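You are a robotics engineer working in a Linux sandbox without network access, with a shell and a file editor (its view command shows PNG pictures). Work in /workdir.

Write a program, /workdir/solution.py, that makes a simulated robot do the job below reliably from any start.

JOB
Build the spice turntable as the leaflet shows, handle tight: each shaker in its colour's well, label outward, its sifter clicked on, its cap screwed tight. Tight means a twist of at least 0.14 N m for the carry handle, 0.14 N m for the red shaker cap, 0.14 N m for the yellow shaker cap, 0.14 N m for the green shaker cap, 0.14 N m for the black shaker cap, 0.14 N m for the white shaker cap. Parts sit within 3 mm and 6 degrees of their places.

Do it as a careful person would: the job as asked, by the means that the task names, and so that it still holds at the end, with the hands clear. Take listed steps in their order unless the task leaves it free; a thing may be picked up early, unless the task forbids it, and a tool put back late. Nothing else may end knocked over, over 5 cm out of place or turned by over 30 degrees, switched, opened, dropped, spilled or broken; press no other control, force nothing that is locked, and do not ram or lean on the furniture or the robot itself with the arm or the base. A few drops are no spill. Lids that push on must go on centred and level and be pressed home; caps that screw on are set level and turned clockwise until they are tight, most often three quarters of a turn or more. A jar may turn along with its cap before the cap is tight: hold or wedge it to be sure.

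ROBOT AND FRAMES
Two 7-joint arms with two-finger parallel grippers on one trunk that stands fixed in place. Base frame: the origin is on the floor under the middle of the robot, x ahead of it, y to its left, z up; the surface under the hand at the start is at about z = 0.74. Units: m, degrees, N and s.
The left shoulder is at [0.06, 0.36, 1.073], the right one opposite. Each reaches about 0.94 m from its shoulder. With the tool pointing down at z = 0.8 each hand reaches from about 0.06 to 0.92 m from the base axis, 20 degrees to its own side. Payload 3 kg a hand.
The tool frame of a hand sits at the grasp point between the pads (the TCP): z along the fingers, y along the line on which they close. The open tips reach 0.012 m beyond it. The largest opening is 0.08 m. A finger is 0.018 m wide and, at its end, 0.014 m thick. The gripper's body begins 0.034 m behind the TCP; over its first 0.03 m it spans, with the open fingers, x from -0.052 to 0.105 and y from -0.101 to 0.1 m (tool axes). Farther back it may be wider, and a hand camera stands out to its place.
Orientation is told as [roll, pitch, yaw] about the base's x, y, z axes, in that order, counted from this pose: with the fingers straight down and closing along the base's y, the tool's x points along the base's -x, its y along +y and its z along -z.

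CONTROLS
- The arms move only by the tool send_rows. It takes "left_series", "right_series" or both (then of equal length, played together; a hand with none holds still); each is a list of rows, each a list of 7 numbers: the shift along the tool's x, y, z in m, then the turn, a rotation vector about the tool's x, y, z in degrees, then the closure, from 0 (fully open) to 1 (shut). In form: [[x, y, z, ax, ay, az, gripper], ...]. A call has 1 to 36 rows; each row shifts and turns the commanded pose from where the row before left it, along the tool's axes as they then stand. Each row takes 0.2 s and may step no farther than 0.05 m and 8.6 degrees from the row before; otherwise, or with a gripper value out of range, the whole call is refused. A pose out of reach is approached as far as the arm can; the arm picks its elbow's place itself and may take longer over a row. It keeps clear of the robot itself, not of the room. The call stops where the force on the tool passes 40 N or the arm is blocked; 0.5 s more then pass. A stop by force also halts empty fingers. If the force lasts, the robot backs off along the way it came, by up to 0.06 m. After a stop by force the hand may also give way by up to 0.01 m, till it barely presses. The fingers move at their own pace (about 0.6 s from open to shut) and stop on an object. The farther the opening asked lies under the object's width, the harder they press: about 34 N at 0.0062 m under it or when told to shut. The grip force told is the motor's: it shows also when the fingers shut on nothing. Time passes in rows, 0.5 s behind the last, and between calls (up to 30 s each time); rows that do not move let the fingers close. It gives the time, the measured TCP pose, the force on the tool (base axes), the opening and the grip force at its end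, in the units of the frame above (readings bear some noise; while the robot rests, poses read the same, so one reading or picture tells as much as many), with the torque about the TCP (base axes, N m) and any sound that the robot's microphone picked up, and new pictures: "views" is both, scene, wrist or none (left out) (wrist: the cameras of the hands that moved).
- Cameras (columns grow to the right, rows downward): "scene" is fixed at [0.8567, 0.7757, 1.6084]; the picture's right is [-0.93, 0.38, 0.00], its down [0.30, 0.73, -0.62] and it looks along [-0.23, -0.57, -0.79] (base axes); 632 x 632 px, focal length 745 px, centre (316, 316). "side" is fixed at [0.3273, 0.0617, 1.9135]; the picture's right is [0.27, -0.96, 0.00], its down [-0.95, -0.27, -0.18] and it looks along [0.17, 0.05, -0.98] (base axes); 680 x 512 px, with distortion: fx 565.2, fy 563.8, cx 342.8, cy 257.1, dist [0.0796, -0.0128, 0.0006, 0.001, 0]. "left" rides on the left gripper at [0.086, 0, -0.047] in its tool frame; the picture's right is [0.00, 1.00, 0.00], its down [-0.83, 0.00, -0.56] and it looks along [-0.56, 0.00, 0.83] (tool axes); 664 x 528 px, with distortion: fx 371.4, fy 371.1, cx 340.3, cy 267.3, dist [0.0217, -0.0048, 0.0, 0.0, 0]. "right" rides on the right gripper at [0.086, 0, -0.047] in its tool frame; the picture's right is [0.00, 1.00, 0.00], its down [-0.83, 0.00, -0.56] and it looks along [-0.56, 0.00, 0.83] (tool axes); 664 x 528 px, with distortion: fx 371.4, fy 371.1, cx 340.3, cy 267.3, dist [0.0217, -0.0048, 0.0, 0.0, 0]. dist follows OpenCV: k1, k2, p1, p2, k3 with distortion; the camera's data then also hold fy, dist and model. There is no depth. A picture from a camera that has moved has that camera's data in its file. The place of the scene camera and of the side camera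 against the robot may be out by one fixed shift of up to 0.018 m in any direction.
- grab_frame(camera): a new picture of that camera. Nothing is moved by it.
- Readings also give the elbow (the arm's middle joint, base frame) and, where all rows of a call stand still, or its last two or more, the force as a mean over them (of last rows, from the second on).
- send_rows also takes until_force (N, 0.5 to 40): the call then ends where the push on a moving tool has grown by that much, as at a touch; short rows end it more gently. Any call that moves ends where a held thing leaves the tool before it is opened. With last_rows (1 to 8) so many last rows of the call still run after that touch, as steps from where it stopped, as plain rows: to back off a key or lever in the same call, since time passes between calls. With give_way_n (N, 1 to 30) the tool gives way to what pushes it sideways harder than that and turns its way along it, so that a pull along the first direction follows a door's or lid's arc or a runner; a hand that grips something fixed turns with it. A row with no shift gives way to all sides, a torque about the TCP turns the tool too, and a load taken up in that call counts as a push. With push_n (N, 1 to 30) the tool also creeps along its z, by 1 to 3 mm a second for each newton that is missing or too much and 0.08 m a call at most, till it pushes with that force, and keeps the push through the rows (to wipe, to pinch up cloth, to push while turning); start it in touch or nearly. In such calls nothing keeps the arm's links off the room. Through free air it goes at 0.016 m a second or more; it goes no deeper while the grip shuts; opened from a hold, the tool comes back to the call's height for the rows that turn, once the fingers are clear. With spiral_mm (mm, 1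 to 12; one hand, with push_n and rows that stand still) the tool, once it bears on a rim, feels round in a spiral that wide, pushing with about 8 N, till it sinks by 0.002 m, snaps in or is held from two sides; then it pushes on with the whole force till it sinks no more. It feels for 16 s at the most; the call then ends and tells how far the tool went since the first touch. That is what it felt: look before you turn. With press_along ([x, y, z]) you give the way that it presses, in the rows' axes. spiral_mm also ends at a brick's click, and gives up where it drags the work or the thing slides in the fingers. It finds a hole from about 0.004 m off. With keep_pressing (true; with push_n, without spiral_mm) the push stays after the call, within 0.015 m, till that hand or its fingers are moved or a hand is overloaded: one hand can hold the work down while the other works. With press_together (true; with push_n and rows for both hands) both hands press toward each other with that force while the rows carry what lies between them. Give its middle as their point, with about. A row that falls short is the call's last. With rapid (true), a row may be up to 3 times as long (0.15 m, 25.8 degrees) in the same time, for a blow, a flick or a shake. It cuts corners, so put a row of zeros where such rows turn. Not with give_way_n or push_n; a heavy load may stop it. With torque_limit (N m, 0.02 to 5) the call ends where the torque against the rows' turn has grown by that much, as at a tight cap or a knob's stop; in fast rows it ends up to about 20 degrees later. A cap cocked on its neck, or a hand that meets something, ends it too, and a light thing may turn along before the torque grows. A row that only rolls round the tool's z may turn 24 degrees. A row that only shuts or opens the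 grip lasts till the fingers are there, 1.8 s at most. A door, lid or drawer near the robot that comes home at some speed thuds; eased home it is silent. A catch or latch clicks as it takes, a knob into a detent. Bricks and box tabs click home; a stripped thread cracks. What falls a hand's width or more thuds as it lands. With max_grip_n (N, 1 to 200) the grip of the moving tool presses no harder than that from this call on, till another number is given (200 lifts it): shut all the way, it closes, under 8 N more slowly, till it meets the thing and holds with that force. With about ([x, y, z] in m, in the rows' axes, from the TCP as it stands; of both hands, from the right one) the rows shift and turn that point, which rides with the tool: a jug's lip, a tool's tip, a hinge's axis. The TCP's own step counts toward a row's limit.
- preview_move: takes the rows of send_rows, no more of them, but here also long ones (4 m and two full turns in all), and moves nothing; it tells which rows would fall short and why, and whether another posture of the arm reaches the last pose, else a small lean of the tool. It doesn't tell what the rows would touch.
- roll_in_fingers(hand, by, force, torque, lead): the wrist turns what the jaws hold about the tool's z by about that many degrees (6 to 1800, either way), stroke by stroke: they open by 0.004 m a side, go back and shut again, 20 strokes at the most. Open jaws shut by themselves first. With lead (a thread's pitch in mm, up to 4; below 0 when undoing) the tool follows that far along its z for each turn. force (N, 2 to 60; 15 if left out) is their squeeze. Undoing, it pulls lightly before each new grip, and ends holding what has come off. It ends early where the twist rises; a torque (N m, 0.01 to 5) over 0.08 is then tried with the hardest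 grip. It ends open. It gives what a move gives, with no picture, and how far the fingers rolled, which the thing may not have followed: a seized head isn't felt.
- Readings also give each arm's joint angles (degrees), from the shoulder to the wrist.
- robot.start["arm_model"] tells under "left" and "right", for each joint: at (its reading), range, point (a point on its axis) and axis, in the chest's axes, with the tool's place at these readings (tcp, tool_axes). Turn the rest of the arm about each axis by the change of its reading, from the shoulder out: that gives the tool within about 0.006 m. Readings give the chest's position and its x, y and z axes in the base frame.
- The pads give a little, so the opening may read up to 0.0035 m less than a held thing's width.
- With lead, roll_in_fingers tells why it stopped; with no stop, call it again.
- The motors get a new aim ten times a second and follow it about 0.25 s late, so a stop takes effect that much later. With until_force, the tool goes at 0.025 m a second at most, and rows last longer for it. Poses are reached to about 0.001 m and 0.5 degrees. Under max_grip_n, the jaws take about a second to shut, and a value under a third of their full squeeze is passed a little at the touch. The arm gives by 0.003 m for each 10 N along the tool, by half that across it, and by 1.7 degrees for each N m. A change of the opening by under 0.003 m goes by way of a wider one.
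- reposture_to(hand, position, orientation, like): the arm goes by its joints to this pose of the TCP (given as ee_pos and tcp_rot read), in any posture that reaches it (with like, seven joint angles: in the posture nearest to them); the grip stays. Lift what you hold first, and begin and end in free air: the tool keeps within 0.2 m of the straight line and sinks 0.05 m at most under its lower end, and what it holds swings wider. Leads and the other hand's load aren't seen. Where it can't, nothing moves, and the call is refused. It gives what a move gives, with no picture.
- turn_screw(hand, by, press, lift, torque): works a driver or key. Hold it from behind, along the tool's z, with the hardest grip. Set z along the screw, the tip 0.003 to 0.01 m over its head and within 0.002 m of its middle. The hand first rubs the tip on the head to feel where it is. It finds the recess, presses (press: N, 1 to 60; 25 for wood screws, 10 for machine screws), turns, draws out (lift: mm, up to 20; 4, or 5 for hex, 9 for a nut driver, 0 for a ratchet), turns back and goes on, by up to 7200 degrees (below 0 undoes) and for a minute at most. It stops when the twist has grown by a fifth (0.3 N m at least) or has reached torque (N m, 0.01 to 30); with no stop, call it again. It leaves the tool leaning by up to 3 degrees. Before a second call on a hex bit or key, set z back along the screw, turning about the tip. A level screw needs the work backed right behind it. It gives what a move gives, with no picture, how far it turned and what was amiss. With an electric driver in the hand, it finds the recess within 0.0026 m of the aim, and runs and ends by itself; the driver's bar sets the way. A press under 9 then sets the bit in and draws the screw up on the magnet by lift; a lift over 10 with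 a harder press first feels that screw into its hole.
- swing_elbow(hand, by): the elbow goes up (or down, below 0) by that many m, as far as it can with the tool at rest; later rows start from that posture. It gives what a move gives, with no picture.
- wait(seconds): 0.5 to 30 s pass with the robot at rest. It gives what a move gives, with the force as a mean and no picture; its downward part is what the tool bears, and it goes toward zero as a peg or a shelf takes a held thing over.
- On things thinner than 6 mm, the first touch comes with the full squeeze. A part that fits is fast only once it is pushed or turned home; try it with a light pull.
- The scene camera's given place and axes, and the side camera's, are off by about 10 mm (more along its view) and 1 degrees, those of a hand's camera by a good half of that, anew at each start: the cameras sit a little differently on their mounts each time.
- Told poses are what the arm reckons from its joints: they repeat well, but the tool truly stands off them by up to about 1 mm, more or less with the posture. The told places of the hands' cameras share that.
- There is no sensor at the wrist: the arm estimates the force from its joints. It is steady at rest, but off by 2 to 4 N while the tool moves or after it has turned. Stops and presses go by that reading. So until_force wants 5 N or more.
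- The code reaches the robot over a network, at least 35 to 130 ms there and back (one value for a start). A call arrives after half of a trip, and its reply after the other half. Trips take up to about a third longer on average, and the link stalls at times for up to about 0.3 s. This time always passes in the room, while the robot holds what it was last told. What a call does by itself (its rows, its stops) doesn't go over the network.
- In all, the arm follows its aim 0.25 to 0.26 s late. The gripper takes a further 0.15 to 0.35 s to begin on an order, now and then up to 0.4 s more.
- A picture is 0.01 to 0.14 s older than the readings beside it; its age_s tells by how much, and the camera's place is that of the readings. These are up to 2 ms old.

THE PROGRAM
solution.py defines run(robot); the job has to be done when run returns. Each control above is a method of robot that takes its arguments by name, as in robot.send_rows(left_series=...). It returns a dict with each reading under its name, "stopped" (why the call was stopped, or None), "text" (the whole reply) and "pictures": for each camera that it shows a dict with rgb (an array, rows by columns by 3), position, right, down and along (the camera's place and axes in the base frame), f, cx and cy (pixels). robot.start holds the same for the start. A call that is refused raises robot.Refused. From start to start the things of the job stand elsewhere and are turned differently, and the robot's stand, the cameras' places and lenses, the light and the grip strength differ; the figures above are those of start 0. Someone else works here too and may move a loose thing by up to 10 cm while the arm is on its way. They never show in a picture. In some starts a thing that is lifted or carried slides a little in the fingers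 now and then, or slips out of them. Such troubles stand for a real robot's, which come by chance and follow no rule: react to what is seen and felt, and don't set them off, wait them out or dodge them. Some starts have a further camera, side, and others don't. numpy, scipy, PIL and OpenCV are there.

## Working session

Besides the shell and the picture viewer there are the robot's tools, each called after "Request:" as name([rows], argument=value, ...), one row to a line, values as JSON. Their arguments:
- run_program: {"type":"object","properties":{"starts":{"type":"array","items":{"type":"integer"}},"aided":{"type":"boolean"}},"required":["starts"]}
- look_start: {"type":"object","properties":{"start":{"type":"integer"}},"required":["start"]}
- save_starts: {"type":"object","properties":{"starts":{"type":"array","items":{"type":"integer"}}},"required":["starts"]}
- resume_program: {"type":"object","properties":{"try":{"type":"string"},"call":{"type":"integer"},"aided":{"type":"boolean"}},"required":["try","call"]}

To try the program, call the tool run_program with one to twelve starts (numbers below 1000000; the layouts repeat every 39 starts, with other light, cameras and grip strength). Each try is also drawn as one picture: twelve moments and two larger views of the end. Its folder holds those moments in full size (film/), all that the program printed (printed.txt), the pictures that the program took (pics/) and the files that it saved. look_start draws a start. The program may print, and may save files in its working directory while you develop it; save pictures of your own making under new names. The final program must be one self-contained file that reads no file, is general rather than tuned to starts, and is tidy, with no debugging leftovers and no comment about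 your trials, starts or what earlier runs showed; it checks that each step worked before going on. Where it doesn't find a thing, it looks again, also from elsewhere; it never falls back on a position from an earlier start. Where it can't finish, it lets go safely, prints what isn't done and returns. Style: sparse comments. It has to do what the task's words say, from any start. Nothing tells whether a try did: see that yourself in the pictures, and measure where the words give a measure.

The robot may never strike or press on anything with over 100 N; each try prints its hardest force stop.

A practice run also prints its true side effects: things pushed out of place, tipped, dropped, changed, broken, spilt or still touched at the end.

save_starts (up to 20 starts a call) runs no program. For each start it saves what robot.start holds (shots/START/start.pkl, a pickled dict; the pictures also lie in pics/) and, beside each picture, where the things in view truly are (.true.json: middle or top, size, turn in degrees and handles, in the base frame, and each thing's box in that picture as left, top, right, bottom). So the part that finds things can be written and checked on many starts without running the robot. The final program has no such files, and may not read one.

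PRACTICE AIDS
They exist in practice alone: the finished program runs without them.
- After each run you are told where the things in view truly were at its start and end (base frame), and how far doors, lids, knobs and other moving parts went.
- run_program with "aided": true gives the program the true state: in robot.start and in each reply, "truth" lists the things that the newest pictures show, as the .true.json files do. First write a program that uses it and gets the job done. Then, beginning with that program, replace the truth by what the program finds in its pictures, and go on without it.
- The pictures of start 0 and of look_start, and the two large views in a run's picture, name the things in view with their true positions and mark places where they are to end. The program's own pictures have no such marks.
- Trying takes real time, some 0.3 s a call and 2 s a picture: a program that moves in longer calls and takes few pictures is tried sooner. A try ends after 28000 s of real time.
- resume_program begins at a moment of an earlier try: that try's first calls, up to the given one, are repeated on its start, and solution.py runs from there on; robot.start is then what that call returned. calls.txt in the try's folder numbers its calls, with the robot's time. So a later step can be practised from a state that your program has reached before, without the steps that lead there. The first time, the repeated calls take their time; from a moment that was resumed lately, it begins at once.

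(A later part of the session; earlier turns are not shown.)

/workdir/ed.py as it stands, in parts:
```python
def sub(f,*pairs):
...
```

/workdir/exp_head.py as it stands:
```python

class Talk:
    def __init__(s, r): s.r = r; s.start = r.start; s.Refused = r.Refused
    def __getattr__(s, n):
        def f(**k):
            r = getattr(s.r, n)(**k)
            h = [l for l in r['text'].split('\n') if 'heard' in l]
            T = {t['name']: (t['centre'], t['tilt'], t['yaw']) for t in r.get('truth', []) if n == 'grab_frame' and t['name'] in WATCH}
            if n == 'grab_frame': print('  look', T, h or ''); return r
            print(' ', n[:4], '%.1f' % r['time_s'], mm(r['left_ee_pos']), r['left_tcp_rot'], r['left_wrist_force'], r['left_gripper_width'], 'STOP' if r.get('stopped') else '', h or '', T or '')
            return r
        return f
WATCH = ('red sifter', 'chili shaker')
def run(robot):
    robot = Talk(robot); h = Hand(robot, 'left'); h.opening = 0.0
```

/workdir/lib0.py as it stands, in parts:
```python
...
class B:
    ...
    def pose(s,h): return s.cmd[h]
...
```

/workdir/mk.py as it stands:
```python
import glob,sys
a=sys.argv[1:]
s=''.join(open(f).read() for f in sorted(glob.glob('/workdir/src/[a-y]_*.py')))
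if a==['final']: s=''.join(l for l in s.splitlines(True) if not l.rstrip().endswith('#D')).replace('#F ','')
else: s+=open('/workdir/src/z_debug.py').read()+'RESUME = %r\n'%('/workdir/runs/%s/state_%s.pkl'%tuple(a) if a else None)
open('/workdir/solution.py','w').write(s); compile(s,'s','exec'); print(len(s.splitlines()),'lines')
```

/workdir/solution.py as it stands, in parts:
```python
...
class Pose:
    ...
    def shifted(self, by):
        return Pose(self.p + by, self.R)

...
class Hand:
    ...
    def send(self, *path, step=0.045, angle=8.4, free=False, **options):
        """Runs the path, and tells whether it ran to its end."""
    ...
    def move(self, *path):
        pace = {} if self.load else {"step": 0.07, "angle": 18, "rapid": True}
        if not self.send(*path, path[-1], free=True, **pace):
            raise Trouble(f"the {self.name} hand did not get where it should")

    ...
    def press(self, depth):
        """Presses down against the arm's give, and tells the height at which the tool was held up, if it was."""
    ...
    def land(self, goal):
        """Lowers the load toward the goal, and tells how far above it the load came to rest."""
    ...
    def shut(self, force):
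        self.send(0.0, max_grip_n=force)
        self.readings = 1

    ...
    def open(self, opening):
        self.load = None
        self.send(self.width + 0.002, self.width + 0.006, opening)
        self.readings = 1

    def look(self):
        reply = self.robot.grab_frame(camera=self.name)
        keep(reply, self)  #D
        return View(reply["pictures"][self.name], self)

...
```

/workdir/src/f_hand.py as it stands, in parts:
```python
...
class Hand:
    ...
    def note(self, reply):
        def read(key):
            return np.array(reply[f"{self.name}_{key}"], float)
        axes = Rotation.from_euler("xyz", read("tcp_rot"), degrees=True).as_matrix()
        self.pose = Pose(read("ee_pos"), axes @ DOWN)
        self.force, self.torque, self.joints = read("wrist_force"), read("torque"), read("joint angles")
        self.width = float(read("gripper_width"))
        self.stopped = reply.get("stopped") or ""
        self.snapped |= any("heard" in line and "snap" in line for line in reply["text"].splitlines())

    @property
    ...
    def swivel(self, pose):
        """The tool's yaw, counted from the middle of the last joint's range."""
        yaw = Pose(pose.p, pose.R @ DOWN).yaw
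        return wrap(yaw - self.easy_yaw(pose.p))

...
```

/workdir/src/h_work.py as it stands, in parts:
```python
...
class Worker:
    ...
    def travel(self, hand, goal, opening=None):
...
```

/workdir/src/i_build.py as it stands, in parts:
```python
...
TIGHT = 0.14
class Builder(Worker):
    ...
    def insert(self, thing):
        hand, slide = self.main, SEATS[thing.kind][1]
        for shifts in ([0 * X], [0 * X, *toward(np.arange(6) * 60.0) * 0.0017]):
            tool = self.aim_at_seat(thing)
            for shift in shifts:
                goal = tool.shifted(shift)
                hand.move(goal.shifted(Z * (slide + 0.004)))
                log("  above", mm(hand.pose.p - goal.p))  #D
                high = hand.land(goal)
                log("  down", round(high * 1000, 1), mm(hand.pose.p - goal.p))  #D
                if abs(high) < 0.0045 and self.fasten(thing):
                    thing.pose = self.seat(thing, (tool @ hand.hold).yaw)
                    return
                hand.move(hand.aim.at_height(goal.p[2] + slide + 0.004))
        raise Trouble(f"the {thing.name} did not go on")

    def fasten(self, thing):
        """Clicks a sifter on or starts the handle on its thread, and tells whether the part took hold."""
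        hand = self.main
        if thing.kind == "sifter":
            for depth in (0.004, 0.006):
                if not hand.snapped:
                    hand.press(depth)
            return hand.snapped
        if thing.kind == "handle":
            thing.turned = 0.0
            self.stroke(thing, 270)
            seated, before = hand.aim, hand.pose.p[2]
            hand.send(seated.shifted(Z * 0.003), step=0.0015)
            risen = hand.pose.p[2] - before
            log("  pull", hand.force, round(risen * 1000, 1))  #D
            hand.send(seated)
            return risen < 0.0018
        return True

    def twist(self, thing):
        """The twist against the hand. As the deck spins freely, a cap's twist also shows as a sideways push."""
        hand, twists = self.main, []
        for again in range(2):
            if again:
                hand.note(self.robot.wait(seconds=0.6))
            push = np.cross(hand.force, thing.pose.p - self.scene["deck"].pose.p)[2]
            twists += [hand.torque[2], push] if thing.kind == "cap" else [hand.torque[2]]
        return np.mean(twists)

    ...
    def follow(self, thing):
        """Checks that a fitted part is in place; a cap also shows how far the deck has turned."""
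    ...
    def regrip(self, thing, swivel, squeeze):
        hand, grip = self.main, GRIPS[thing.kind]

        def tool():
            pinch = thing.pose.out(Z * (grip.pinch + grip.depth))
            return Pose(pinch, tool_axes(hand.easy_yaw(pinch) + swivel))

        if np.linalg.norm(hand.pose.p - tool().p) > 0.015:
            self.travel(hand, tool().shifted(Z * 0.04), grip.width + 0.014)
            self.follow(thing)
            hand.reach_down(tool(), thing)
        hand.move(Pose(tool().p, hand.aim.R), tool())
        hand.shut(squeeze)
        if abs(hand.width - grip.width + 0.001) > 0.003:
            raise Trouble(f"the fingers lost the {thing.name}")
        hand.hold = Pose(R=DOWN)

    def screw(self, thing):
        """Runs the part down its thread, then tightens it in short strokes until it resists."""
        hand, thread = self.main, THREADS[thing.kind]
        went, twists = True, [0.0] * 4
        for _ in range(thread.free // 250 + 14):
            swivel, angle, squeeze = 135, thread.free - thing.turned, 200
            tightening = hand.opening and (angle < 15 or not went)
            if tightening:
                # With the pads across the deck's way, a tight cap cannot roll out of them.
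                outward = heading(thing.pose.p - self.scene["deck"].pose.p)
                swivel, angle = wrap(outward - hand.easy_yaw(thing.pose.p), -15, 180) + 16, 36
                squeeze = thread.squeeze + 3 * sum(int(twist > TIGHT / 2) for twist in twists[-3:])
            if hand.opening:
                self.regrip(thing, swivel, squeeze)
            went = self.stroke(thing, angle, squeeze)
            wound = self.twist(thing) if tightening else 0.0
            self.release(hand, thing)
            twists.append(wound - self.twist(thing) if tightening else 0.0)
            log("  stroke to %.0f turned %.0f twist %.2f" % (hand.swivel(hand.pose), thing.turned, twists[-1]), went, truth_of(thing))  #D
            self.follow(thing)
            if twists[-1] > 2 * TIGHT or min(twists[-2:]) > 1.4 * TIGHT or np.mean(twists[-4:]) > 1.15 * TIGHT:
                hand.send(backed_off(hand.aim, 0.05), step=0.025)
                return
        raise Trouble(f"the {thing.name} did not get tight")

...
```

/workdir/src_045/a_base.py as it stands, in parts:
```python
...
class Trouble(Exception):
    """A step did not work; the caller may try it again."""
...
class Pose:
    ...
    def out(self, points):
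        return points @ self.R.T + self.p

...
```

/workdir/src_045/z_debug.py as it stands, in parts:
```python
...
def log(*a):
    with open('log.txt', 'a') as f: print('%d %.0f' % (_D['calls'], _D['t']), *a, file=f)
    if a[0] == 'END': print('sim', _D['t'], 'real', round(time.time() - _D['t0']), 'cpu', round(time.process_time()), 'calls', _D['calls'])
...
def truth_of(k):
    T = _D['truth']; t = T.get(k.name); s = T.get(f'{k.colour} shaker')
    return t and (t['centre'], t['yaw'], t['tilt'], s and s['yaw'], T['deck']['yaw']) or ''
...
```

Request:
resume_program(try="046_start24", call=491, aided=true)

```text
start 24: the program ran to its end; ended at 528 s after 14 calls; force stops 0; side effects: none; picture: runs/048_start24/film.png
truly, at the start (base frame, m): turntable foot middle [0.69, 0.22, 0.784], turned -90.0 degrees; bearing ring middle [0.469, 0.256, 0.751], turned -75.0 degrees; turntable deck middle [0.637, 0.568, 0.766], turned -147.0 degrees; chili shaker middle [0.525, -0.063, 0.793], turned 168.0 degrees; mustard shaker middle [0.546, 0.294, 0.793], turned -11.0 degrees; dill shaker middle [0.579, 0.104, 0.793], turned -29.0 degrees; pepper shaker middle [0.66, 0.386, 0.793], turned -156.0 degrees; garlic shaker middle [0.641, -0.153, 0.793], turned 65.0 degrees; red sifter middle [0.595, -0.035, 0.756], turned -110.0 degrees; red shaker cap middle [0.736, -0.026, 0.762], turned -70.0 degrees; yellow sifter middle [0.455, 0.112, 0.744], turned -98.0 degrees; yellow shaker cap middle [0.79, -0.191, 0.75], turned -155.0 degrees; green sifter middle [0.408, -0.122, 0.744], turned 173.0 degrees; green shaker cap middle [0.807, -0.106, 0.757], turned -177.0 degrees; black sifter middle [0.386, -0.011, 0.744], turned -105.0 degrees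; black shaker cap middle [0.52, 0.023, 0.762], turned 132.0 degrees
truly, at the end (base frame, m): turntable foot middle [0.69, 0.22, 0.784], turned -90.0 degrees; turntable deck middle [0.691, 0.22, 0.793], turned -166.0 degrees; chili shaker middle [0.675, 0.28, 0.827], turned -165.0 degrees; mustard shaker middle [0.629, 0.224, 0.827], turned -94.0 degrees; dill shaker middle [0.668, 0.162, 0.827], turned -21.0 degrees; pepper shaker middle [0.739, 0.181, 0.827], turned 51.0 degrees; garlic shaker middle [0.744, 0.253, 0.827], turned 123.0 degrees; red sifter middle [0.675, 0.28, 0.867], turned -65.0 degrees; red shaker cap middle [0.736, -0.026, 0.762], turned -70.0 degrees; yellow sifter middle [0.629, 0.224, 0.867], turned -4.0 degrees; yellow shaker cap middle [0.79, -0.191, 0.75], turned -155.0 degrees; green sifter middle [0.408, -0.122, 0.744], turned 173.0 degrees; green shaker cap middle [0.807, -0.106, 0.757], turned -177.0 degrees; black sifter middle [0.386, -0.011, 0.744], turned -105.0 degrees; black shaker cap middle [0.52, 0.023, 0.762], turned 132.0 degrees; white sifter middle [0.745, -0.118, 0.756], turned -90.0 degrees
  send 516.4 [675.3 279.6 874.3] [0.0, -0.2, -30.0] [0.8, -0.8, -0.4] 0.0332 STOP  
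  send 517.3 [675.4 279.7 874.1] [0.0, -0.3, -30.0] [0.5, -0.8, 3.3] 0.0332   
  send 518.1 [675.4 279.7 874.2] [0.0, -0.2, -30.0] [0.5, -1.2, 1.5] 0.0332   
land 0.00019999999999997797
  look {'chili shaker': ([0.676, 0.28, 0.827], 0, -165.0), 'red sifter': ([0.676, 0.28, 0.867], 0, -65.0)} 
open
  send 519.7 [675.5 279.2 873.4] [0.0, -0.2, -30.0] [0.2, 0.6, -0.9] 0.0464   
  look {'chili shaker': ([0.675, 0.28, 0.827], 0, -165.0), 'red sifter': ([0.675, 0.28, 0.866], 0, -65.0)} 
  send 520.6 [675.2 279.0 893.0] [0.0, -0.2, -30.1] [-0.4, 0.5, -1.0] 0.0464   
  send 524.1 [675.2 279.1 893.1] [0.0, -0.2, -30.1] [1.0, 0.2, -1.2] 0.0044   
top
  send 525.7 [676.2 278.7 883.5] [0.0, -0.2, -30.1] [-0.6, 1.6, 2.6] 0.0044 STOP ['heard: snap'] 
  send 526.6 [676.3 278.8 883.3] [0.0, -0.3, -30.1] [-0.4, 1.9, 5.0] 0.0044   
  send 527.4 [676.4 278.8 883.3] [0.0, -0.2, -30.1] [0.3, 1.1, 4.4] 0.0044   
0.0016999999999999238
  look {'chili shaker': ([0.675, 0.28, 0.827], 0, -165.0), 'red sifter': ([0.675, 0.28, 0.866], 0, -65.0)} 
  send 528.2 [675.9 279.0 902.5] [0.0, -0.2, -30.1] [-0.1, -0.7, 1.3] 0.0044   
  look {'chili shaker': ([0.675, 0.28, 0.827], 0, -165.0), 'red sifter': ([0.675, 0.28, 0.867], 0, -65.0)}
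```

```bash
cd /workdir && cat > exp1.py <<'E'
    h.opening = h.width; h.look()
    goal = Pose((.6745, .279, .883), h.aim.R)
    h.move(goal.shifted(Z * .015)); h.send(0.004)
    print('top'); print(h.land(goal)); h.look()
    for d in (.004, .006, .009):
        if not h.snapped: print('press', d); h.press(d)
    h.send(h.aim.shifted(Z * .02)); h.look()
    print('regrip and pull'); h.send(0.046); h.move(goal.shifted(-Z * .009)); h.shut(20)
    h.send(h.aim.shifted(Z * .004), step=.002); h.look()
    h.send(h.aim.shifted(Z * .005), step=.002); h.look()
    print(h.land(goal.shifted(-Z * .009))); h.open(.046); h.look(); h.send(h.aim.shifted(Z * .03)); h.look()
E
python3 mk.py && cat exp_head.py exp1.py >> solution.py; cat src/h_work.py
```

```text
1886 lines
# ---------------------------------------------------------------- looking and handling

# camera places over the left half of the table: x, y, the tool's yaw and pitch
SURVEY = ((0.47, 0.54, 0, 30), (0.47, 0.32, 0, 30), (0.47, 0.10, 0, 30), (0.61, 0.10, 0, 14), (0.62, 0.32, 0, 14),
          (0.62, 0.54, 0, 14), (0.75, 0.48, 75, 26), (0.78, 0.26, 75, 26), (0.76, 0.04, 75, 26))
TABLE_PATCH = (0.24, -0.62), (1.02, 0.8)
MEETING = np.array([0.5, 0.0, TABLE + 0.33])


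class Worker:
    """Looks at things, takes them up and sets them down."""

    def __init__(self, robot):
        self.robot, self.scene = robot, Scene()
        self.hands = [Hand(robot, "left"), Hand(robot, "right")]
        self.main = self.hands[0]
        self.mounted, self.done = [], ["foot"]

    def loose(self):
        return self.scene.others("board", "leaflet", "foot", *self.mounted)

    def make_way(self, hand):
        for other in self.hands:
            if other is not hand and apart(other.pose.p, other.rest.p) > 0.02:
                self.travel(other, other.rest)

    def obstacles(self, hand):
        things = [thing for thing in self.scene.others() if thing is not hand.load]
        return things, hand.hold.out(hand.load.shape.skin) if hand.load else None

    def untwist(self, hand):
        """Brings the elbow back up once it has wandered."""
        if abs(hand.joints[2]) > 45 + (180 - hand.aim.tilt) / 2:
            log("  untwist", hand.name, hand.joints.round())  #D
            high = within_reach(hand, hand.aim.at_height(max(hand.aim.p[2], TABLE + 0.3)), 0.05)
            hand.send(*route(hand, hand.aim, high, *self.obstacles(hand)))
            with suppress(self.robot.Refused):
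                hand.reposture(hand.aim)
            log("   now", hand.joints.round())  #D

    def can_follow(self, hand, *path):
        if path[-1] is not hand.rest:
            self.make_way(hand)
        self.untwist(hand)
        return hand.can_follow(*path)

    def travel(self, hand, goal, opening=None):
        self.untwist(hand)
        path = route(hand, hand.aim, goal, *self.obstacles(hand))
        if not self.can_follow(hand, *path):
            raise OutOfReach(f"the {hand.name} hand cannot get there")
        if opening is not None and abs(opening - hand.opening) > 0.001:
            path.insert(max(len(path) - 1, 1), opening)
        hand.move(*path)

    def look_from(self, hand, tools, count):
        """Views from the first of the tool poses that the hand can take."""
        views = []
        for tool in tools:
            if len(views) < count and hand.reaches(tool) and room(hand, tool, hand.width, *self.obstacles(hand)) > 0.01:
                with suppress(OutOfReach):
                    self.travel(hand, tool)
                    views.append(hand.look())
        return views

    def sweep(self, shift=(0.0, 0.0, 0.0)):
        views = []
        for hand in sorted(self.hands, key=lambda hand: hand is self.main):
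            tools = [hand.viewpoint(np.add((x, y * hand.side, TABLE + 0.36), shift), yaw * hand.side, pitch, 0.0)
                     for x, y, yaw, pitch in SURVEY]
            views += self.look_from(hand, tools, len(tools))
        return views

    def circle(self, hand, point, count, distance=0.26):
        """Views of a point from several sides."""
        sides = ((0, 5), (60, 25), (-60, 25), (-120, 10), (120, 10), (0, -12), (40, -10), (-40, -10), (-165, 35))
        ahead = heading(point - hand.shoulder)
        return self.look_from(hand, [hand.viewpoint(point, ahead + yaw * hand.side, pitch, distance)
                                     for yaw, pitch in sides], count)

    def survey(self):
        for hand in self.hands:
            self.travel(hand, hand.rest, FULL_OPENING)
        views = self.sweep()
        feet = [fit(foot, views, LEVEL, reaches=(12, 8, 6))
                for foot in Relief(views, *TABLE_PATCH).candidates("foot", stances("foot"), 4)]
        ring = toward(np.arange(0, 360, 10.0)) * 0.045 + Z * 0.018
        foot = min(feet, key=lambda foot: np.abs(paint(foot.pose.out(ring), views)[:2]).sum(), default=None)
        if foot is None:
            raise Trouble("the foot is not to be seen")
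        helper, self.main = sorted(self.hands, key=lambda hand: -apart(hand.shoulder, foot.pose.p))
        for hand, height, way in ((helper, 0.15, 1), (self.main, 0.24, 1), (self.main, 0.115, -1)):
            over = foot.pose.p - 0.04 * toward(heading(foot.pose.p - hand.shoulder))
            tool = within_reach(hand, Pose(at(over, TABLE + height), tool_axes(hand.easy_yaw(over))), 0.006)
            views += self.look_from(hand, [tool.spun(way * swivel) for swivel in (135, 45, -45, -135)], 4)
        if calibrate(self.hands, views, foot) < 300:
            raise Trouble("the cameras' views do not agree")
        for hand in self.hands:
            hand.cast = paint(foot.pose.out(ring), [view for view in views if view.hand is hand]) * (1, 1, 0)
            log("mount", mm(hand.mount.p), Rotation.from_matrix(hand.mount.R).as_rotvec(degrees=True).round(2), len(views))  #D
        relief = Relief(views, *TABLE_PATCH)
        self.scene = Scene()
        self.scene.find_furniture(views, relief)
        sightings = self.scene.find(relief, thorough=False)
        if min(refit(self.scene["foot"], some, LEVEL).certainty for some in (views[:12], views[-3:])) < 0.6:
            raise Trouble("the foot was moved while it was measured")
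        if not self.look_into(sightings):
            self.search()
        for thing in self.scene.others(): report("found", thing)  #D
        for thing in self.scene.others():
            if thing.kind == "shaker":
                self.read_label(thing, views)

    def relief_round(self, place, half_width, distance):
        hand = min(self.hands, key=lambda hand: apart(hand.shoulder, place) - 0.1 * (hand is self.main))
        return Relief(self.circle(hand, place, 4, distance), place[:2] - half_width, place[:2] + half_width)

    def search(self, near=None):
        """Looks for what is missing or has moved: near a place first, then all over the table."""
        if near is not None and self.review(self.relief_round(at(near, TABLE), 0.22, 0.33)):
            return
        for shift in ((-0.03, 0.04, -0.03), (-0.07, -0.05, 0.03)):
            if self.review(Relief(self.sweep(shift), *TABLE_PATCH)):
                return

    def review(self, relief):
        """Finds the parts that are missing or no longer in their places, and tells whether all are known now."""
        scene, views = self.scene, relief.views
        for thing in self.loose():
            others = scene.others(thing.name)
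            in_sight = sum(view.shows(thing.skin[::9] + Z * 0.001, others).mean() > 0.8 for view in views) > 1
            if in_sight and fit(Thing(thing.kind, thing.pose), views, (1,) * 6, others, (3, 2, 2)).certainty < 0.75:
                del scene.things[thing.name]
        missing = scene.missing(); log("review", missing)  #D
        sightings = scene.find(relief)
        for name in set(missing) - set(scene.missing()): report("refound", scene[name])  #D
        return self.look_into(sightings)

    def look_into(self, sightings):
        """Takes a close look at what may be missing parts, and tells whether all parts are known now."""
        scene, in_vain = self.scene, []
        for thing in sightings:
            missing = scene.missing(thing.kind)
            if (missing and len(in_vain) < 3 and scene.has_room_for(thing)
                    and all(apart(thing.middle, place) > 0.06 for place in in_vain)):
                report("look into", thing)  #D
                scene.find(self.relief_round(thing.middle, thing.shape.radius + 0.09, 0.26), [thing.kind])
                for name in set(missing) - set(scene.missing()): report("refound", scene[name])  #D
                if scene.missing(thing.kind) == missing:
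                    in_vain.append(thing.middle)
        return not scene.missing()

    def read_label(self, shaker, views):
        """Turns the shaker's frame so that x points out through its label, if the views tell where that is."""
        prints = print_on_faces(shaker, views, self.scene.others(shaker.name))
        ranked = np.sort(np.nan_to_num(prints))
        log("label", shaker.name, prints.round(2))  #D
        if ranked[-1] > 0.09 + ranked[-2]:
            side = np.nanargmax(prints)
        elif ranked[-1] < 0.03 and np.isnan(prints).sum() == 1:
            side = np.isnan(prints).argmax()
        else:
            return
        shaker.pose, shaker.labelled = shaker.pose @ Pose(R=turn(Z * 90 * side)), True

    def find_label(self, shaker):
        hand, views = self.main, []
        tools = [hand.viewpoint(shaker.middle, shaker.pose.yaw + side, -8, 0.2) for side in range(0, 360, 45)]
        tools = tools[1::4] + tools[3::4] + tools[::2]
        for tool in tools:
            fresh = self.look_from(hand, [tool], 1)
            if fresh:
                views += fresh
                self.confirm(shaker, views)
                self.read_label(shaker, views)
            if shaker.labelled:
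                break
        return shaker.labelled

    def confirm(self, thing, views):
        """Measures a loose thing anew, and searches for it if it is no longer there."""
        slack = (3, 3, 0.1, 0.01, 0.01, 3) if thing.pose.tilt < 3 else (3, 3, 0.3, 2, 2, 3)
        seen = refit(thing, views, slack, self.scene.others(thing.name))
        log("  confirm", thing.name, mm(seen.middle - thing.middle), round(seen.match, 2), len(views))  #D
        if seen.match < 0.33 or apart(seen.middle, thing.middle) > 0.006:
            self.lose(thing)
        thing.pose, thing.match = seen.pose, seen.match

    def lose(self, thing, why="was not where it should be"):
        del self.scene.things[thing.name]
        self.search(thing.middle)
        raise Trouble(f"the {thing.name} {why}")

    def steep_view(self, hand, tool, rise):
        """A view from nearly above what lies under the tool pose."""
        back, aside = (unit(tool.R[:, i] * (1, 1, 0)) for i in (0, 1))
        shifts = ((-0.05, 0), (-0.03, 0.035), (-0.03, -0.035), (0, 0.045), (0, -0.045), (0.02, 0.03), (0.02, -0.03))
        return self.look_from(hand, [tool.shifted(back * x + aside * y + Z * z)
                                     for z in (rise, rise + 0.04) for x, y in shifts], 1)

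    def pick(self, thing, grasp):
        hand, tool, opening = grasp
        grip, before = GRIPS[thing.kind], thing.pose
        clear = thing.skin[:, 2].max() - tool.p[2] + 0.018
        log("pick", thing.name, hand.name, "tool", tool.p.round(3), "swivel", round(hand.swivel(tool)), "lean", lean_of(-tool.axis).round(), "open", round(opening, 3))  #D
        thing.misses.append(tool.R)
        views = self.steep_view(hand, tool, clear + 0.06)
        if views:
            self.confirm(thing, views)
        self.travel(hand, backed_off(tool, clear + 0.015), opening)
        last = hand.look()
        self.confirm(thing, [last])
        self.confirm(thing, views + [last])
        thing.inverted = thing.kind in ("cap", "sifter") and thing.pose.tilt < 60 and shows_hollow(thing, views + [last])
        report(f"  seen {thing.inverted}", thing)  #D
        if thing.kind == "shaker":
            tool = thing.pose @ before.inverse() @ tool
        else:
            tool = tool.shifted(thing.pose.out(Z * grip.pinch) - before.out(Z * grip.pinch))
        hand.move(backed_off(tool, clear))
        hand.reach_down(tool, thing)
        hand.take(thing, thing.pose)
        thing.misses.pop()
        hand.first_sight = sight_of_load(hand.look(), thing.kind, hand.hold, 0 if thing.shape.period else 0.65)
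        hand.send(within_reach(hand, hand.aim.shifted(Z * 0.04)), step=0.015)

    def check_hold(self, hand, view):
        """Measures how far the load has slid in the fingers since they shut, and tells whether that worked."""
        thing, (first, quality) = hand.load, hand.first_sight
        hold, match = sight_of_load(view, thing.kind, first, 0.75 * quality)
        log("  hold", thing.name, mm(first.p - hand.hold.p), mm(hold.p - first.p), Rotation.from_matrix(hold.R @ first.R.T).as_rotvec(degrees=True).round(1), round(quality, 2), round(match, 2), "true-seen", truth_in(thing, view.tool, hold), "SLID" * int(np.linalg.norm(hold.p - first.p) > 0.0015))  #D
        if match < 0.6 * quality:
            return False
        if thing.kind != "shaker":
            hand.hold = hold
        elif np.linalg.norm(hold.p - first.p) > 0.0015:
            hand.hold, hand.first_sight = hold @ first.inverse() @ hand.hold, (hold, match)
        view.load = Thing(thing.kind, view.tool @ hand.hold)
        return True

    def parking(self, hand, thing, hold, upright, drop):
        """Tool poses that leave the held thing on a free spot, upright or as it lay, falling by drop at most."""
        R, things = np.eye(3) if upright else thing.pose.R, self.scene.others(thing.name)
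        lying = abs(R[2, 2]) < 0.5
        if lying:
            R = min((tipped(0, 90, roll - heading(hold.R[1])) for roll in (-90, 90)), key=lambda R: R[2] @ hold.R[2])
        tool = rested(thing.kind, R, Z, 0.0) @ hold.inverse()
        tips = fingers(width_of(thing) + 0.01).skin
        fall = max(0.0, 0.001 - tool.out(tips)[:, 2].min(), 0.0075 - tool.out(GRIPPER_SKIN)[:, 2].min())
        spots = free_spots(self.scene, thing, {hand, self.main}, thing.shape.radius + 0.035 * lying)
        for spot in islice(spots, 12 if fall <= drop else 0):
            seats = [rested(thing.kind, turn(Z * yaw) @ R, spot, spot[2] + fall) for yaw in range(0, 360, 15)]
            crosswise = [seat for seat in seats if abs(seat.axis @ toward(heading(spot - self.main.shoulder))) < 0.5]
            yield from islice(deliveries(hand, thing, hold, crosswise, things), 2)

    def set_down(self, hand):
        thing = hand.load
        known = self.check_hold(hand, hand.look())
        tools = (tool for upright in (True, False) for tool in self.parking(hand, thing, hand.hold, upright, 0.012))
        tool = next((tool for tool in tools if self.can_follow(hand, above(hand, hand.aim), above(hand, tool), tool)), None)
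        if tool is None:
            tool = thing.pose.shifted(Z * 0.003) @ hand.hold.inverse()
        log("set down", thing.name, tool.p.round(3), "swivel", round(hand.swivel(tool)), "lean", lean_of(-tool.axis).round())  #D
        self.travel(hand, within_reach(hand, tool.shifted(Z * 0.1)))
        blocked = not hand.send(tool.shifted(Z * (0.025 if known else 0.05)), step=0.01, until_force=15)
        if blocked or hand.land(tool) > (0.007 if known else 0.03):
            self.scene.taken.append(tool.p)
            raise Trouble(f"something is in the way under the {thing.name}")
        log("  landed", mm(hand.pose.p - tool.p))  #D
        pose = tool @ hand.hold
        floor = TABLE if self.scene.off_board(tool.p).any() else BOARD
        thing.pose = rested(thing.kind, pose.R, pose.out(Z * thing.shape.height / 2), floor)
        self.let_go(hand, thing)

    def release(self, hand, thing):
        """Opens the fingers. A ribbed part may cling to a pad: then they shut and open again."""
        grip = GRIPS[thing.kind]

        def off_centre(pose):
            return hand.pose.into(pose.out(Z * grip.pinch))[1]

        for again in range(4):
            if again:
                hand.shut(10)
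            if not hand.opening:
                hand.open(hand.width + 0.013)
            if thing.kind not in ("cap", "sifter"):
                return
            gap = (hand.width - grip.width) / 2
            guesses = [thing.pose.shifted(hand.pose.R[:, 1] * (y - off_centre(thing.pose))) for y in (-gap, 0, gap)]
            seen = refit(thing, [hand.look()], (2, 2, 0.5, 0.02, 0.02, 2), guesses=guesses)
            log("  let go", mm(hand.pose.into(seen.pose.out(Z * grip.pinch))), round(seen.match, 2), truth_in(thing, hand.pose, hand.pose.inverse() @ seen.pose), "CLINGS" * again)  #D
            if abs(off_centre(seen.pose)) < gap - 0.0015:
                return

    def let_go(self, hand, thing):
        self.release(hand, thing)
        hand.send(backed_off(hand.aim, 0.05), step=0.025)

    def way_aside(self, thing, upright=True):
        """A grasp with which the thing can be brought to a free spot."""
        failed = []
        for grasp in islice(grasps(thing, self.hands, self.scene.others(thing.name), 76 if upright else 130), 300):
            hand, tool = grasp.hand, grasp.tool
            if any(other is hand and np.trace(R.T @ tool.R) > 2.999 for other, R in failed):
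                continue
            way = above(hand, tool), tool, above(hand, tool)
            ends = list(islice(self.parking(hand, thing, tool.inverse() @ thing.pose, upright, 0.002), 4))
            if ends and self.can_follow(hand, *way) and any(hand.can_follow(*way, above(hand, end), end) for end in ends):
                return grasp
            if ends:
                failed.append((hand, tool.R))
        return None

    def move_aside(self, thing):
        """Moves the thing, or else a neighbour that is in the way, to a free spot within the main hand's reach."""
        def hindrance(other):
            freed = next(grasps(thing, self.hands, self.scene.others(thing.name, other.name), 130), None)
            return freed is None, apart(other.middle, thing.middle)

        def candidates():
            yield thing
            yield from sorted((other for other in self.loose()
                               if other is not thing and apart(other.middle, thing.middle) < 0.17), key=hindrance)

        for moved in candidates():
            grasp = self.way_aside(moved) or moved.pose.tilt > 3 and self.way_aside(moved, upright=False)
            if grasp:
                self.pick(moved, grasp)
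                return self.set_down(self.pass_over(grasp.hand) if moved.inverted else grasp.hand)
        self.lose(thing, "cannot be taken hold of")

    def pass_over(self, giver):
        """Turns a part over by passing it to the other hand, and returns that hand."""
        thing, grip = giver.load, GRIPS[giver.load.kind]
        taker = next(hand for hand in self.hands if hand is not giver)
        facing = {hand: turn(-X * 90 * hand.side) @ tool_axes(-40 - 45 * hand.side) for hand in self.hands}
        self.travel(giver, giver.ready)
        giver.reposture(Pose(MEETING, facing[giver]))
        log("giver", giver.joints.round(), giver.pose.p, giver.width)  #D
        if not (giver.holds and self.check_hold(giver, giver.look())):
            raise Trouble(f"the {thing.name} does not sit well in the fingers")
        pose = giver.pose @ giver.hold @ Pose(Z * thing.shape.height, DOWN)
        tool = Pose(pose.out(Z * (grip.pinch + grip.depth)), facing[taker])
        taker.reposture(tool @ Pose(-Z * 0.12))
        taker.send(grip.width + 0.024, tool @ Pose(-Z * 0.04), step=0.03)
        if not taker.send(tool, step=0.008):
            raise Trouble("the hands cannot meet")
        log("taker", taker.joints.round(), mm(taker.pose.p - tool.p))  #D
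        taker.take(thing, pose)
        giver.open(grip.width + 0.024)
        thing.inverted = not thing.inverted
        giver.draw_back(giver.rest)
        taker.draw_back(taker.ready)
        taker.first_sight = sight_of_load(taker.look(), thing.kind, taker.hold, 0.8)
        return taker
```

Request:
resume_program(try="046_start24", call=553, aided=true)

```text
start 24: the program ran to its end; ended at 599 s after 23 calls; force stops 0; side effects: none; picture: runs/049_start24/film.png
truly, at the start (base frame, m): turntable foot middle [0.69, 0.22, 0.784], turned -90.0 degrees; bearing ring middle [0.469, 0.256, 0.751], turned -75.0 degrees; turntable deck middle [0.637, 0.568, 0.766], turned -147.0 degrees; chili shaker middle [0.525, -0.063, 0.793], turned 168.0 degrees; mustard shaker middle [0.546, 0.294, 0.793], turned -11.0 degrees; dill shaker middle [0.579, 0.104, 0.793], turned -29.0 degrees; pepper shaker middle [0.66, 0.386, 0.793], turned -156.0 degrees; garlic shaker middle [0.641, -0.153, 0.793], turned 65.0 degrees; red sifter middle [0.595, -0.035, 0.756], turned -110.0 degrees; red shaker cap middle [0.736, -0.026, 0.762], turned -70.0 degrees; yellow sifter middle [0.455, 0.112, 0.744], turned -98.0 degrees; yellow shaker cap middle [0.79, -0.191, 0.75], turned -155.0 degrees; green sifter middle [0.408, -0.122, 0.744], turned 173.0 degrees; green shaker cap middle [0.807, -0.106, 0.757], turned -177.0 degrees; black sifter middle [0.386, -0.011, 0.744], turned -105.0 degrees; black shaker cap middle [0.52, 0.023, 0.762], turned 132.0 degrees
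truly, at the end (base frame, m): turntable foot middle [0.69, 0.22, 0.784], turned -90.0 degrees; turntable deck middle [0.691, 0.219, 0.793], turned -165.0 degrees; chili shaker middle [0.675, 0.279, 0.827], turned -166.0 degrees; mustard shaker middle [0.629, 0.223, 0.827], turned -93.0 degrees; dill shaker middle [0.668, 0.161, 0.827], turned -21.0 degrees; pepper shaker middle [0.739, 0.181, 0.827], turned 51.0 degrees; garlic shaker middle [0.744, 0.253, 0.827], turned 123.0 degrees; red sifter middle [0.675, 0.279, 0.867], turned -64.0 degrees; red shaker cap middle [0.736, -0.026, 0.762], turned -70.0 degrees; yellow sifter middle [0.629, 0.223, 0.867], turned -4.0 degrees; yellow shaker cap middle [0.79, -0.191, 0.75], turned -155.0 degrees; green sifter middle [0.408, -0.122, 0.744], turned 173.0 degrees; green shaker cap middle [0.807, -0.106, 0.757], turned -177.0 degrees; black sifter middle [0.386, -0.011, 0.744], turned -105.0 degrees; black shaker cap middle [0.52, 0.023, 0.762], turned 132.0 degrees; white sifter middle [0.745, -0.118, 0.756], turned -90.0 degrees
  look {'chili shaker': ([0.674, 0.279, 0.827], 0, -166.0), 'red sifter': ([0.674, 0.279, 0.866], 0, -64.0)} 
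  send 578.6 [674.1 278.4 899.0] [0.0, 0.0, -30.2] [-1.8, -1.4, 0.3] 0.0464   
  send 581.0 [674.0 278.3 898.9] [0.0, 0.0, -30.2] [-2.2, -1.5, 1.0] 0.0064   
top
  send 583.3 [674.9 279.1 883.4] [-0.3, 0.1, -30.2] [2.6, 0.6, -0.9] 0.0044 STOP ['heard: snap'] 
  send 584.3 [675.0 279.4 883.1] [-0.2, 0.1, -30.2] [0.6, 1.8, 4.7] 0.0048   
  send 585.0 [674.7 279.0 883.3] [-0.2, 0.1, -30.2] [2.8, 2.1, 1.7] 0.0048   
9.999999999998899e-05
  look {'chili shaker': ([0.674, 0.279, 0.827], 0, -166.0), 'red sifter': ([0.674, 0.279, 0.866], 0, -64.0)} 
  send 586.0 [674.2 278.8 902.5] [-0.3, 0.1, -30.2] [1.8, 1.0, -0.8] 0.0044   
  look {'chili shaker': ([0.674, 0.279, 0.827], 0, -166.0), 'red sifter': ([0.674, 0.279, 0.867], 0, -64.0)} 
regrip and pull
  send 587.7 [674.3 278.7 902.5] [-0.3, 0.1, -30.2] [1.7, 0.7, -0.8] 0.0464   
  send 588.7 [674.1 278.6 873.2] [0.2, 0.0, -30.2] [0.1, 1.2, -0.6] 0.0464   
  send 590.4 [674.2 278.7 873.4] [0.1, 0.0, -30.2] [-1.1, 1.3, -1.2] 0.0332   
  send 591.6 [674.0 278.8 876.9] [0.2, 0.0, -30.2] [-0.6, 0.2, -2.0] 0.0332   
  look {'chili shaker': ([0.674, 0.279, 0.83], 0, -166.0), 'red sifter': ([0.674, 0.279, 0.87], 0, -64.0)} 
  send 592.8 [674.1 278.7 882.7] [0.2, 0.0, -30.2] [1.3, -0.1, -3.0] 0.0332   
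  look {'chili shaker': ([0.674, 0.279, 0.836], 0, -166.0), 'red sifter': ([0.674, 0.279, 0.876], 0, -64.0)} 
  send 595.0 [674.4 279.2 873.3] [0.1, 0.0, -30.2] [-2.4, 1.1, 0.1] 0.0332 STOP  
  send 595.9 [674.5 279.4 873.2] [0.1, -0.1, -30.3] [-3.2, 1.1, 4.1] 0.0332   
  send 596.7 [674.5 279.3 873.2] [0.1, 0.0, -30.2] [-1.4, 1.5, 0.7] 0.0332   
-0.0008000000000000229
  send 598.2 [674.4 279.4 873.2] [0.1, 0.0, -30.2] [-1.3, 1.3, 0.9] 0.0464   
  look {'chili shaker': ([0.675, 0.279, 0.827], 0, -166.0), 'red sifter': ([0.675, 0.279, 0.867], 0, -64.0)} 
  send 599.1 [673.8 278.9 902.5] [0.1, 0.0, -30.2] [-1.2, 1.2, 0.0] 0.0464   
  look {'chili shaker': ([0.675, 0.279, 0.827], 0, -166.0), 'red sifter': ([0.675, 0.279, 0.867], 0, -64.0)}
```

```bash
cd /workdir && cp -r src src_046 && python3 - <<'E'
from ed import sub
sub('f_', '''        self.snapped |= any("heard" in line and "snap" in line for line in reply["text"].splitlines())
''', '''        for sound in re.findall("snap|pop", " ".join(re.findall("heard.*", reply["text"]))):
            self.snapped = sound == "snap"
''')
sub('i_', "if abs(high) < 0.0045 and self.fasten(thing):", "if abs(high) < 0.0045 and self.engage(thing, high):",
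('    def fasten(self, thing):', '        if thing.kind == "handle":'), '''    def engage(self, thing, high):
        """Tells whether a part that came to rest so high over its seat is on; the handle must take the thread."""
        hand = self.main
        if thing.kind == "sifter":
            return hand.snapped or high < 0.002
''',
'''    def twist(self, thing):''', '''    def click(self, sifter):
        """Presses a sifter home with the fingertips."""
        hand = self.main
        tool = Pose(sifter.pose.out(Z * (sifter.shape.height + TIP)), hand.aim.R)
        self.travel(hand, tool.shifted(Z * 0.03), 0.004)
        hand.land(tool)
        if not hand.snapped:
            hand.press(0.006)
        hand.send(tool.shifted(Z * 0.04), 0.046, step=0.02)
        log("  CLICK", hand.snapped)  #D
        if not hand.snapped:
            raise Trouble(f"the {sifter.name} did not click on")

    def twist(self, thing):''',
'''        self.follow(thing)
        if thing.kind == "deck":
''', '''        self.follow(thing)
        if thing.kind == "sifter" and not hand.snapped:
            self.click(thing)
        if thing.kind == "deck":
''',
"range(thread.free // 250 + 14)", "range(thread.free // 60 + 12)",
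'''            twists.append(wound - self.twist(thing) if tightening else 0.0)
            log("  stroke to %.0f turned %.0f twist %.2f" % (hand.swivel(hand.pose), thing.turned, twists[-1]), went, truth_of(thing))  #D
            self.follow(thing)
            if twists[-1] > 2 * TIGHT or min(twists[-2:]) > 1.4 * TIGHT or np.mean(twists[-4:]) > 1.15 * TIGHT:
''', '''            if tightening:
                twists.append(wound - self.twist(thing))
            log("  stroke to %.0f turned %.0f twist %.2f" % (hand.swivel(hand.pose), thing.turned, twists[-1] * bool(tightening)), went, truth_of(thing))  #D
            self.follow(thing)
            if (twists[-1] > 2 * TIGHT and thing.turned > thread.free or min(twists[-2:]) > 1.4 * TIGHT
                    or np.mean(twists[-4:]) > 1.15 * TIGHT):
''')
E
cat ed.py; grep -n "def engage" -A22 src/i_build.py | cut -c1-130; cat src/a_base.py; cat src/g_plan.py
```

```text
def sub(f,*pairs):
    import glob
    f=glob.glob(f'/workdir/src/{f}*')[0]; s=open(f).read()
    for a,b in zip(pairs[::2],pairs[1::2]):
        if isinstance(a,tuple):
            i=s.index(a[0]); j=s.index(a[1],i+1) if a[1] else len(s); s=s[:i]+b+s[j:]
        else:
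            assert s.count(a)==1,(s.count(a),a); s=s.replace(a,b)
    open(f,'w').write(s)
125:    def engage(self, thing, high):
126-        """Tells whether a part that came to rest so high over its seat is on; the handle must take the thread."""
127-        hand = self.main
128-        if thing.kind == "sifter":
129-            return hand.snapped or high < 0.002
130-        if thing.kind == "handle":
131-            thing.turned = 0.0
132-            self.stroke(thing, 270)
133-            seated, before = hand.aim, hand.pose.p[2]
134-            hand.send(seated.shifted(Z * 0.003), step=0.0015)
135-            risen = hand.pose.p[2] - before
136-            log("  pull", hand.force, round(risen * 1000, 1))  #D
137-            hand.send(seated)
138-            return risen < 0.0018
139-        return True
140-
141-    def click(self, sifter):
142-        """Presses a sifter home with the fingertips."""
143-        hand = self.main
144-        tool = Pose(sifter.pose.out(Z * (sifter.shape.height + TIP)), hand.aim.R)
145-        self.travel(hand, tool.shifted(Z * 0.03), 0.004)
146-        hand.land(tool)
147-        if not hand.snapped:
"""Builds the spice turntable: ring, deck, shakers, sifters, caps, handle."""
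from collections import namedtuple
from contextlib import suppress
from functools import cache, cached_property
from itertools import combinations, islice, product
from operator import attrgetter, itemgetter

import cv2
import numpy as np
from scipy.optimize import least_squares
from scipy.spatial.transform import Rotation

X, Y, Z = np.eye(3)
DOWN = np.diag([-1.0, 1.0, -1.0])


class Trouble(Exception):
    """A step did not work; the caller may try it again."""


class OutOfReach(Trouble):
    """A move was not begun, since the arm could not finish it."""


class SeatMoved(Trouble):
    """The part that another one is to go on is not where it was."""


# ---------------------------------------------------------------- geometry

def unit(v):
    return v / np.maximum(np.linalg.norm(v, axis=-1, keepdims=True), 1e-12)


def wrap(angle, middle=0.0, period=360.0):
    return (angle - middle + period / 2) % period - period / 2 + middle


def heading(v):
    return np.degrees(np.arctan2(v[1], v[0]))


def toward(angle):
    a = np.radians(angle)
    return np.stack([np.cos(a), np.sin(a), np.zeros_like(a)], -1)


def turn(degrees_about):
    return cv2.Rodrigues(np.radians(np.asarray(degrees_about, float)))[0]


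def lean_of(axis):
    """The rotation vector, in degrees, that tips the vertical onto axis."""
    hinge = np.array([-axis[1], axis[0], 0.0])
    size = np.linalg.norm(hinge)
    return (hinge / size if size > 1e-9 else X) * np.degrees(np.arctan2(size, axis[2]))


def at(xy, z):
    return np.array([xy[0], xy[1], z])


def apart(a, b):
    return float(np.hypot(a[0] - b[0], a[1] - b[1]))


class Pose:
    def __init__(self, p=(0.0, 0.0, 0.0), R=np.eye(3)):
        self.p, self.R = np.array(p, float), np.array(R, float)

    def __matmul__(self, other):
        return Pose(self.p + self.R @ other.p, self.R @ other.R)

    def inverse(self):
        return Pose(-self.p @ self.R, self.R.T)

    def out(self, points):
        return points @ self.R.T + self.p

    def into(self, points):
        return (points - self.p) @ self.R

    def shifted(self, by):
        return Pose(self.p + by, self.R)

    def spun(self, angle):
        return Pose(self.p, turn(Z * angle) @ self.R)

    def at_height(self, z):
        return Pose(at(self.p, z), self.R)

    @property
    def axis(self):
        return self.R[:, 2]

    @property
    def tilt(self):
        return float(np.linalg.norm(lean_of(self.axis)))

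    @property
    def yaw(self):
        return heading(turn(-lean_of(self.axis)) @ self.R[:, 0])


def tool_axes(yaw, pitch=0.0):
    return turn(Z * yaw) @ turn(Y * pitch) @ DOWN


# ---------------------------------------------------------------- planning

Grasp = namedtuple("Grasp", "hand tool opening")


def room(hand, tool, opening, things, load=None):
    """The least gap between the arm, with its load, and the things or the table."""
    body, tips = tool.out(GRIPPER_SKIN), tool.out(fingers(round(opening, 3)).skin)
    wrist = hand.wrist(tool)
    forearm = wrist + np.outer((0, 0.05, 0.1, 0.15), unit(hand.shoulder + Z * 0.1 - wrist))
    low = tips if load is None else np.vstack([tips, tool.out(load)])
    gaps = [body[:, 2].min() - TABLE - 0.002, wrist[2] - TABLE - 0.085]
    if tips[:, 2].min() < TABLE + 0.0005:
        return -1.0
    for thing in things:
        if thing.kind == "board":
            gaps.append(thing.distance(body).min() - 0.002)
            gaps.append(thing.distance(tips[tips[:, 2] < BOARD + 0.0005]).min(initial=1.0))
        elif apart(thing.middle, tool.p) < thing.shape.radius + 0.33:
            top, near = thing.skin[:, 2].max() + 0.03, thing.shape.radius + thing.shape.height + 0.03
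            for points, pad in ((body, 0.002), (low, 0.0), (forearm, 0.08)):
                points = points[(points[:, 2] < top + pad) & (np.abs(points - thing.middle).max(1) < near + pad)]
                if len(points):
                    gaps.append(thing.distance(points).min() - pad)
    return min(gaps)


def backed_off(tool, distance):
    """The tool moved upward in the plane of its pads."""
    return tool.shifted(unit(Z - tool.R[2, 1] * tool.R[:, 1]) * distance)


def grasp_options(thing, hand, skew):
    """Tool poses at the thing that lie within skew degrees of its axis, each with a cost."""
    grip, axis = GRIPS[thing.kind], thing.pose.axis
    lying = thing.pose.tilt > 60
    nudges = [(0, 0, 0), (0, 0, 1.5)]
    if skew > 30:
        nudges += [(0, 0, 3), (0, 0, 4.5), (0, 5, 0), (0, -5, 0), (0, 5, 3), (0, -5, 3)]
    if lying and thing.kind == "shaker":
        nudges = [(along, 0, up) for along in (0, 6, -8) for up in (0, 4, 8)]
    for around in range(45 * rests_on_edge(thing), 360, 90 if thing.kind == "shaker" else 15):
        closing = thing.pose.R @ toward(around)
        if not thing.shape.period and thing.pose.tilt > 3:
            closing = turn(axis * around) @ unit(lean_of(axis))
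        if abs(closing[2]) > (0.4 if thing.kind == "shaker" else 0.1 if lying else 0.33):
            continue
        down = unit(closing[2] * closing - Z)
        ways = [turn(closing * pitch) @ down for pitch in range(-55, 56, 5)]
        for way in [-axis] + [way for way in ways if np.cos(np.radians(skew)) <= -way @ axis < 0.9999]:
            off = np.degrees(np.arccos(np.clip(-way @ axis, -1, 1)))
            tool = Pose(thing.pose.out(Z * grip.pinch) - way * grip.depth, np.c_[np.cross(closing, way), closing, way])
            if way[2] < -0.55 and hand.reaches(tool, -0.014 * (skew > 30)):
                cost = abs(off - 50 * lying) / 10 + 6 * abs(closing[2]) + (hand.swivel(tool) / 130) ** 2
                cost -= 1000 * min(hand.spare_reach(tool), 0)
                cost += sum(2 * (abs(closing @ R[:, 1]) > 0.9) + 3 * (np.trace(R.T @ tool.R) > 2.8) for R in thing.misses)
                for along, aside, up in nudges:
                    yield (cost + (abs(along) + abs(aside) + up) / (8 if lying else 2.5), hand,
                           tool.shifted((axis * along + tool.R[:, 0] * aside + Z * up) / 1000))


def grasps(thing, hands, things, skew):
    """Grasps with room for the hand, the best first. In a tight place, one finger may push the thing to the middle."""
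    width, waiting = width_of(thing), []
    sweep = ((FULL_OPENING - width) / 2 - 0.004) * (skew > 30 and thing.kind in ("sifter", "cap"))
    styles = [(0.005, 0)] if thing.kind == "deck" else [(0.008, 0), (0.003, 0)]
    styles += [(0.004, sweep), (0.004, -sweep)] if sweep else []
    options = sorted((option for hand in hands for option in grasp_options(thing, hand, skew)), key=itemgetter(0))
    for cost, hand, centred in options[:2500] + [(np.inf, None, None)]:
        waiting.sort(key=itemgetter(0))
        while waiting and waiting[0][0] <= cost:
            yield waiting.pop(0)[1]
        if hand is None or thing.distance(centred.out(GRIPPER_SKIN)).min() < 0.002:
            continue
        for gap, aside in styles:
            tool, opening = centred @ Pose(Y * aside), width + 2 * (gap + abs(aside))
            spare = room(hand, tool, opening, things)
            if spare > 0.001:
                spare = min(spare, room(hand, backed_off(tool, 0.03), opening, things))
            if spare > 0.001:
                tight = max(0.012 - spare, 0) + 0.008 - gap + abs(aside) / 2
                waiting.append((cost + 300 * tight, Grasp(hand, tool, opening)))
            if not -0.005 - sweep < spare < 0.012:
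                break


def deliveries(hand, thing, hold, seats, things, swivel=0.0):
    """Tool poses that bring the held thing to one of the seats, the best first."""
    def cost(tool):
        outward = abs(tool.axis @ toward(heading(tool.p - hand.shoulder)))
        return ((hand.swivel(tool) - swivel) / 130) ** 2 + 3 * outward ** 2

    tools = [seat @ hold.inverse() for seat in seats]
    for tool in sorted((tool for tool in tools if hand.reaches(tool)), key=cost):
        if room(hand, tool, width_of(thing) + 0.01, things) > 0.005:
            yield tool


def any_way_round(seat):
    return [seat.spun(angle) for angle in range(0, 360, 15)]


def free_spots(scene, thing, hands, radius):
    """Level places where the thing can be set down and taken up again, the best first."""
    board = scene["board"]
    spots = board.pose.out(np.array(list(product(np.arange(-0.29, 0.1, 0.02), np.arange(-0.38, 0.5, 0.02), [0]))))
    beyond = (np.abs(board.pose.into(spots)) - board.shape.solids[0].half)[:, :2].max(1)
    spots[:, 2] = np.where(beyond > 0, TABLE, BOARD)
    gap = np.min([other.distance(spots + Z * 0.01) for other in scene.others("board", thing.name)], axis=0)
    gap = np.minimum(gap, np.linalg.norm((spots - scene["foot"].pose.p)[:, :2], axis=1) - 0.12) - radius
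    cost = np.linalg.norm(spots - thing.pose.p, axis=1) / 15 - np.minimum(gap, 0.09)
    chosen = [thing.middle, *scene.taken]
    for i in np.argsort(cost):
        tools = [(hand, Pose(spots[i], tool_axes(hand.easy_yaw(spots[i])))) for hand in hands]
        if (gap[i] > 0.025 and abs(beyond[i]) > radius + 0.015 and all(apart(spots[i], spot) > 0.05 for spot in chosen)
                and all(hand.reaches(tool, 0.036) and apart(tool.p, hand.shoulder) > 0.36 for hand, tool in tools)):
            chosen.append(spots[i])
            yield spots[i]


def route(hand, start, goal, things, load=None):
    """A path over the top of the things."""
    def clear(path):
        poses = [pose for a, b in zip([start] + path, path) for pose in hand.between(a, b, 0.025, 14)]
        return all(room(hand, pose, hand.width, things, load) > needed for pose in poses)

    needed = min(0.015, *(room(hand, end, hand.width, things, load) - 0.002 for end in (start, goal)))
    height = max(start.p[2], goal.p[2])
    lowest = np.vstack([GRIPPER_SKIN[::5], Z * 0.015] + ([] if load is None else [load]))
    hang = max(-(lowest @ pose.R[2]).min() for pose in [start] + hand.between(start, goal, 1.0, 20))
    safe = TABLE + 0.145 + hang if apart(start.p, goal.p) > 0.1 else 0.0
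    if min(start.p[2], goal.p[2]) >= safe and clear([goal]):
        return [goal]
    for z in max(height, safe) + np.arange(0, 0.2, 0.025):
        path = [within_reach(hand, end.at_height(z)) for end in (start, goal) if z > end.p[2] + 0.001] + [goal]
        if clear(path):
            return path
    raise OutOfReach("there is no free way for the hand")


def above(hand, tool):
    return within_reach(hand, tool.at_height(TABLE + 0.21))


def within_reach(hand, tool, spare=0.0):
    for _ in range(60):
        if hand.spare_reach(tool) > spare:
            break
        tool = tool.shifted(-0.005 * toward(heading(tool.p - hand.shoulder)))
    return tool
```

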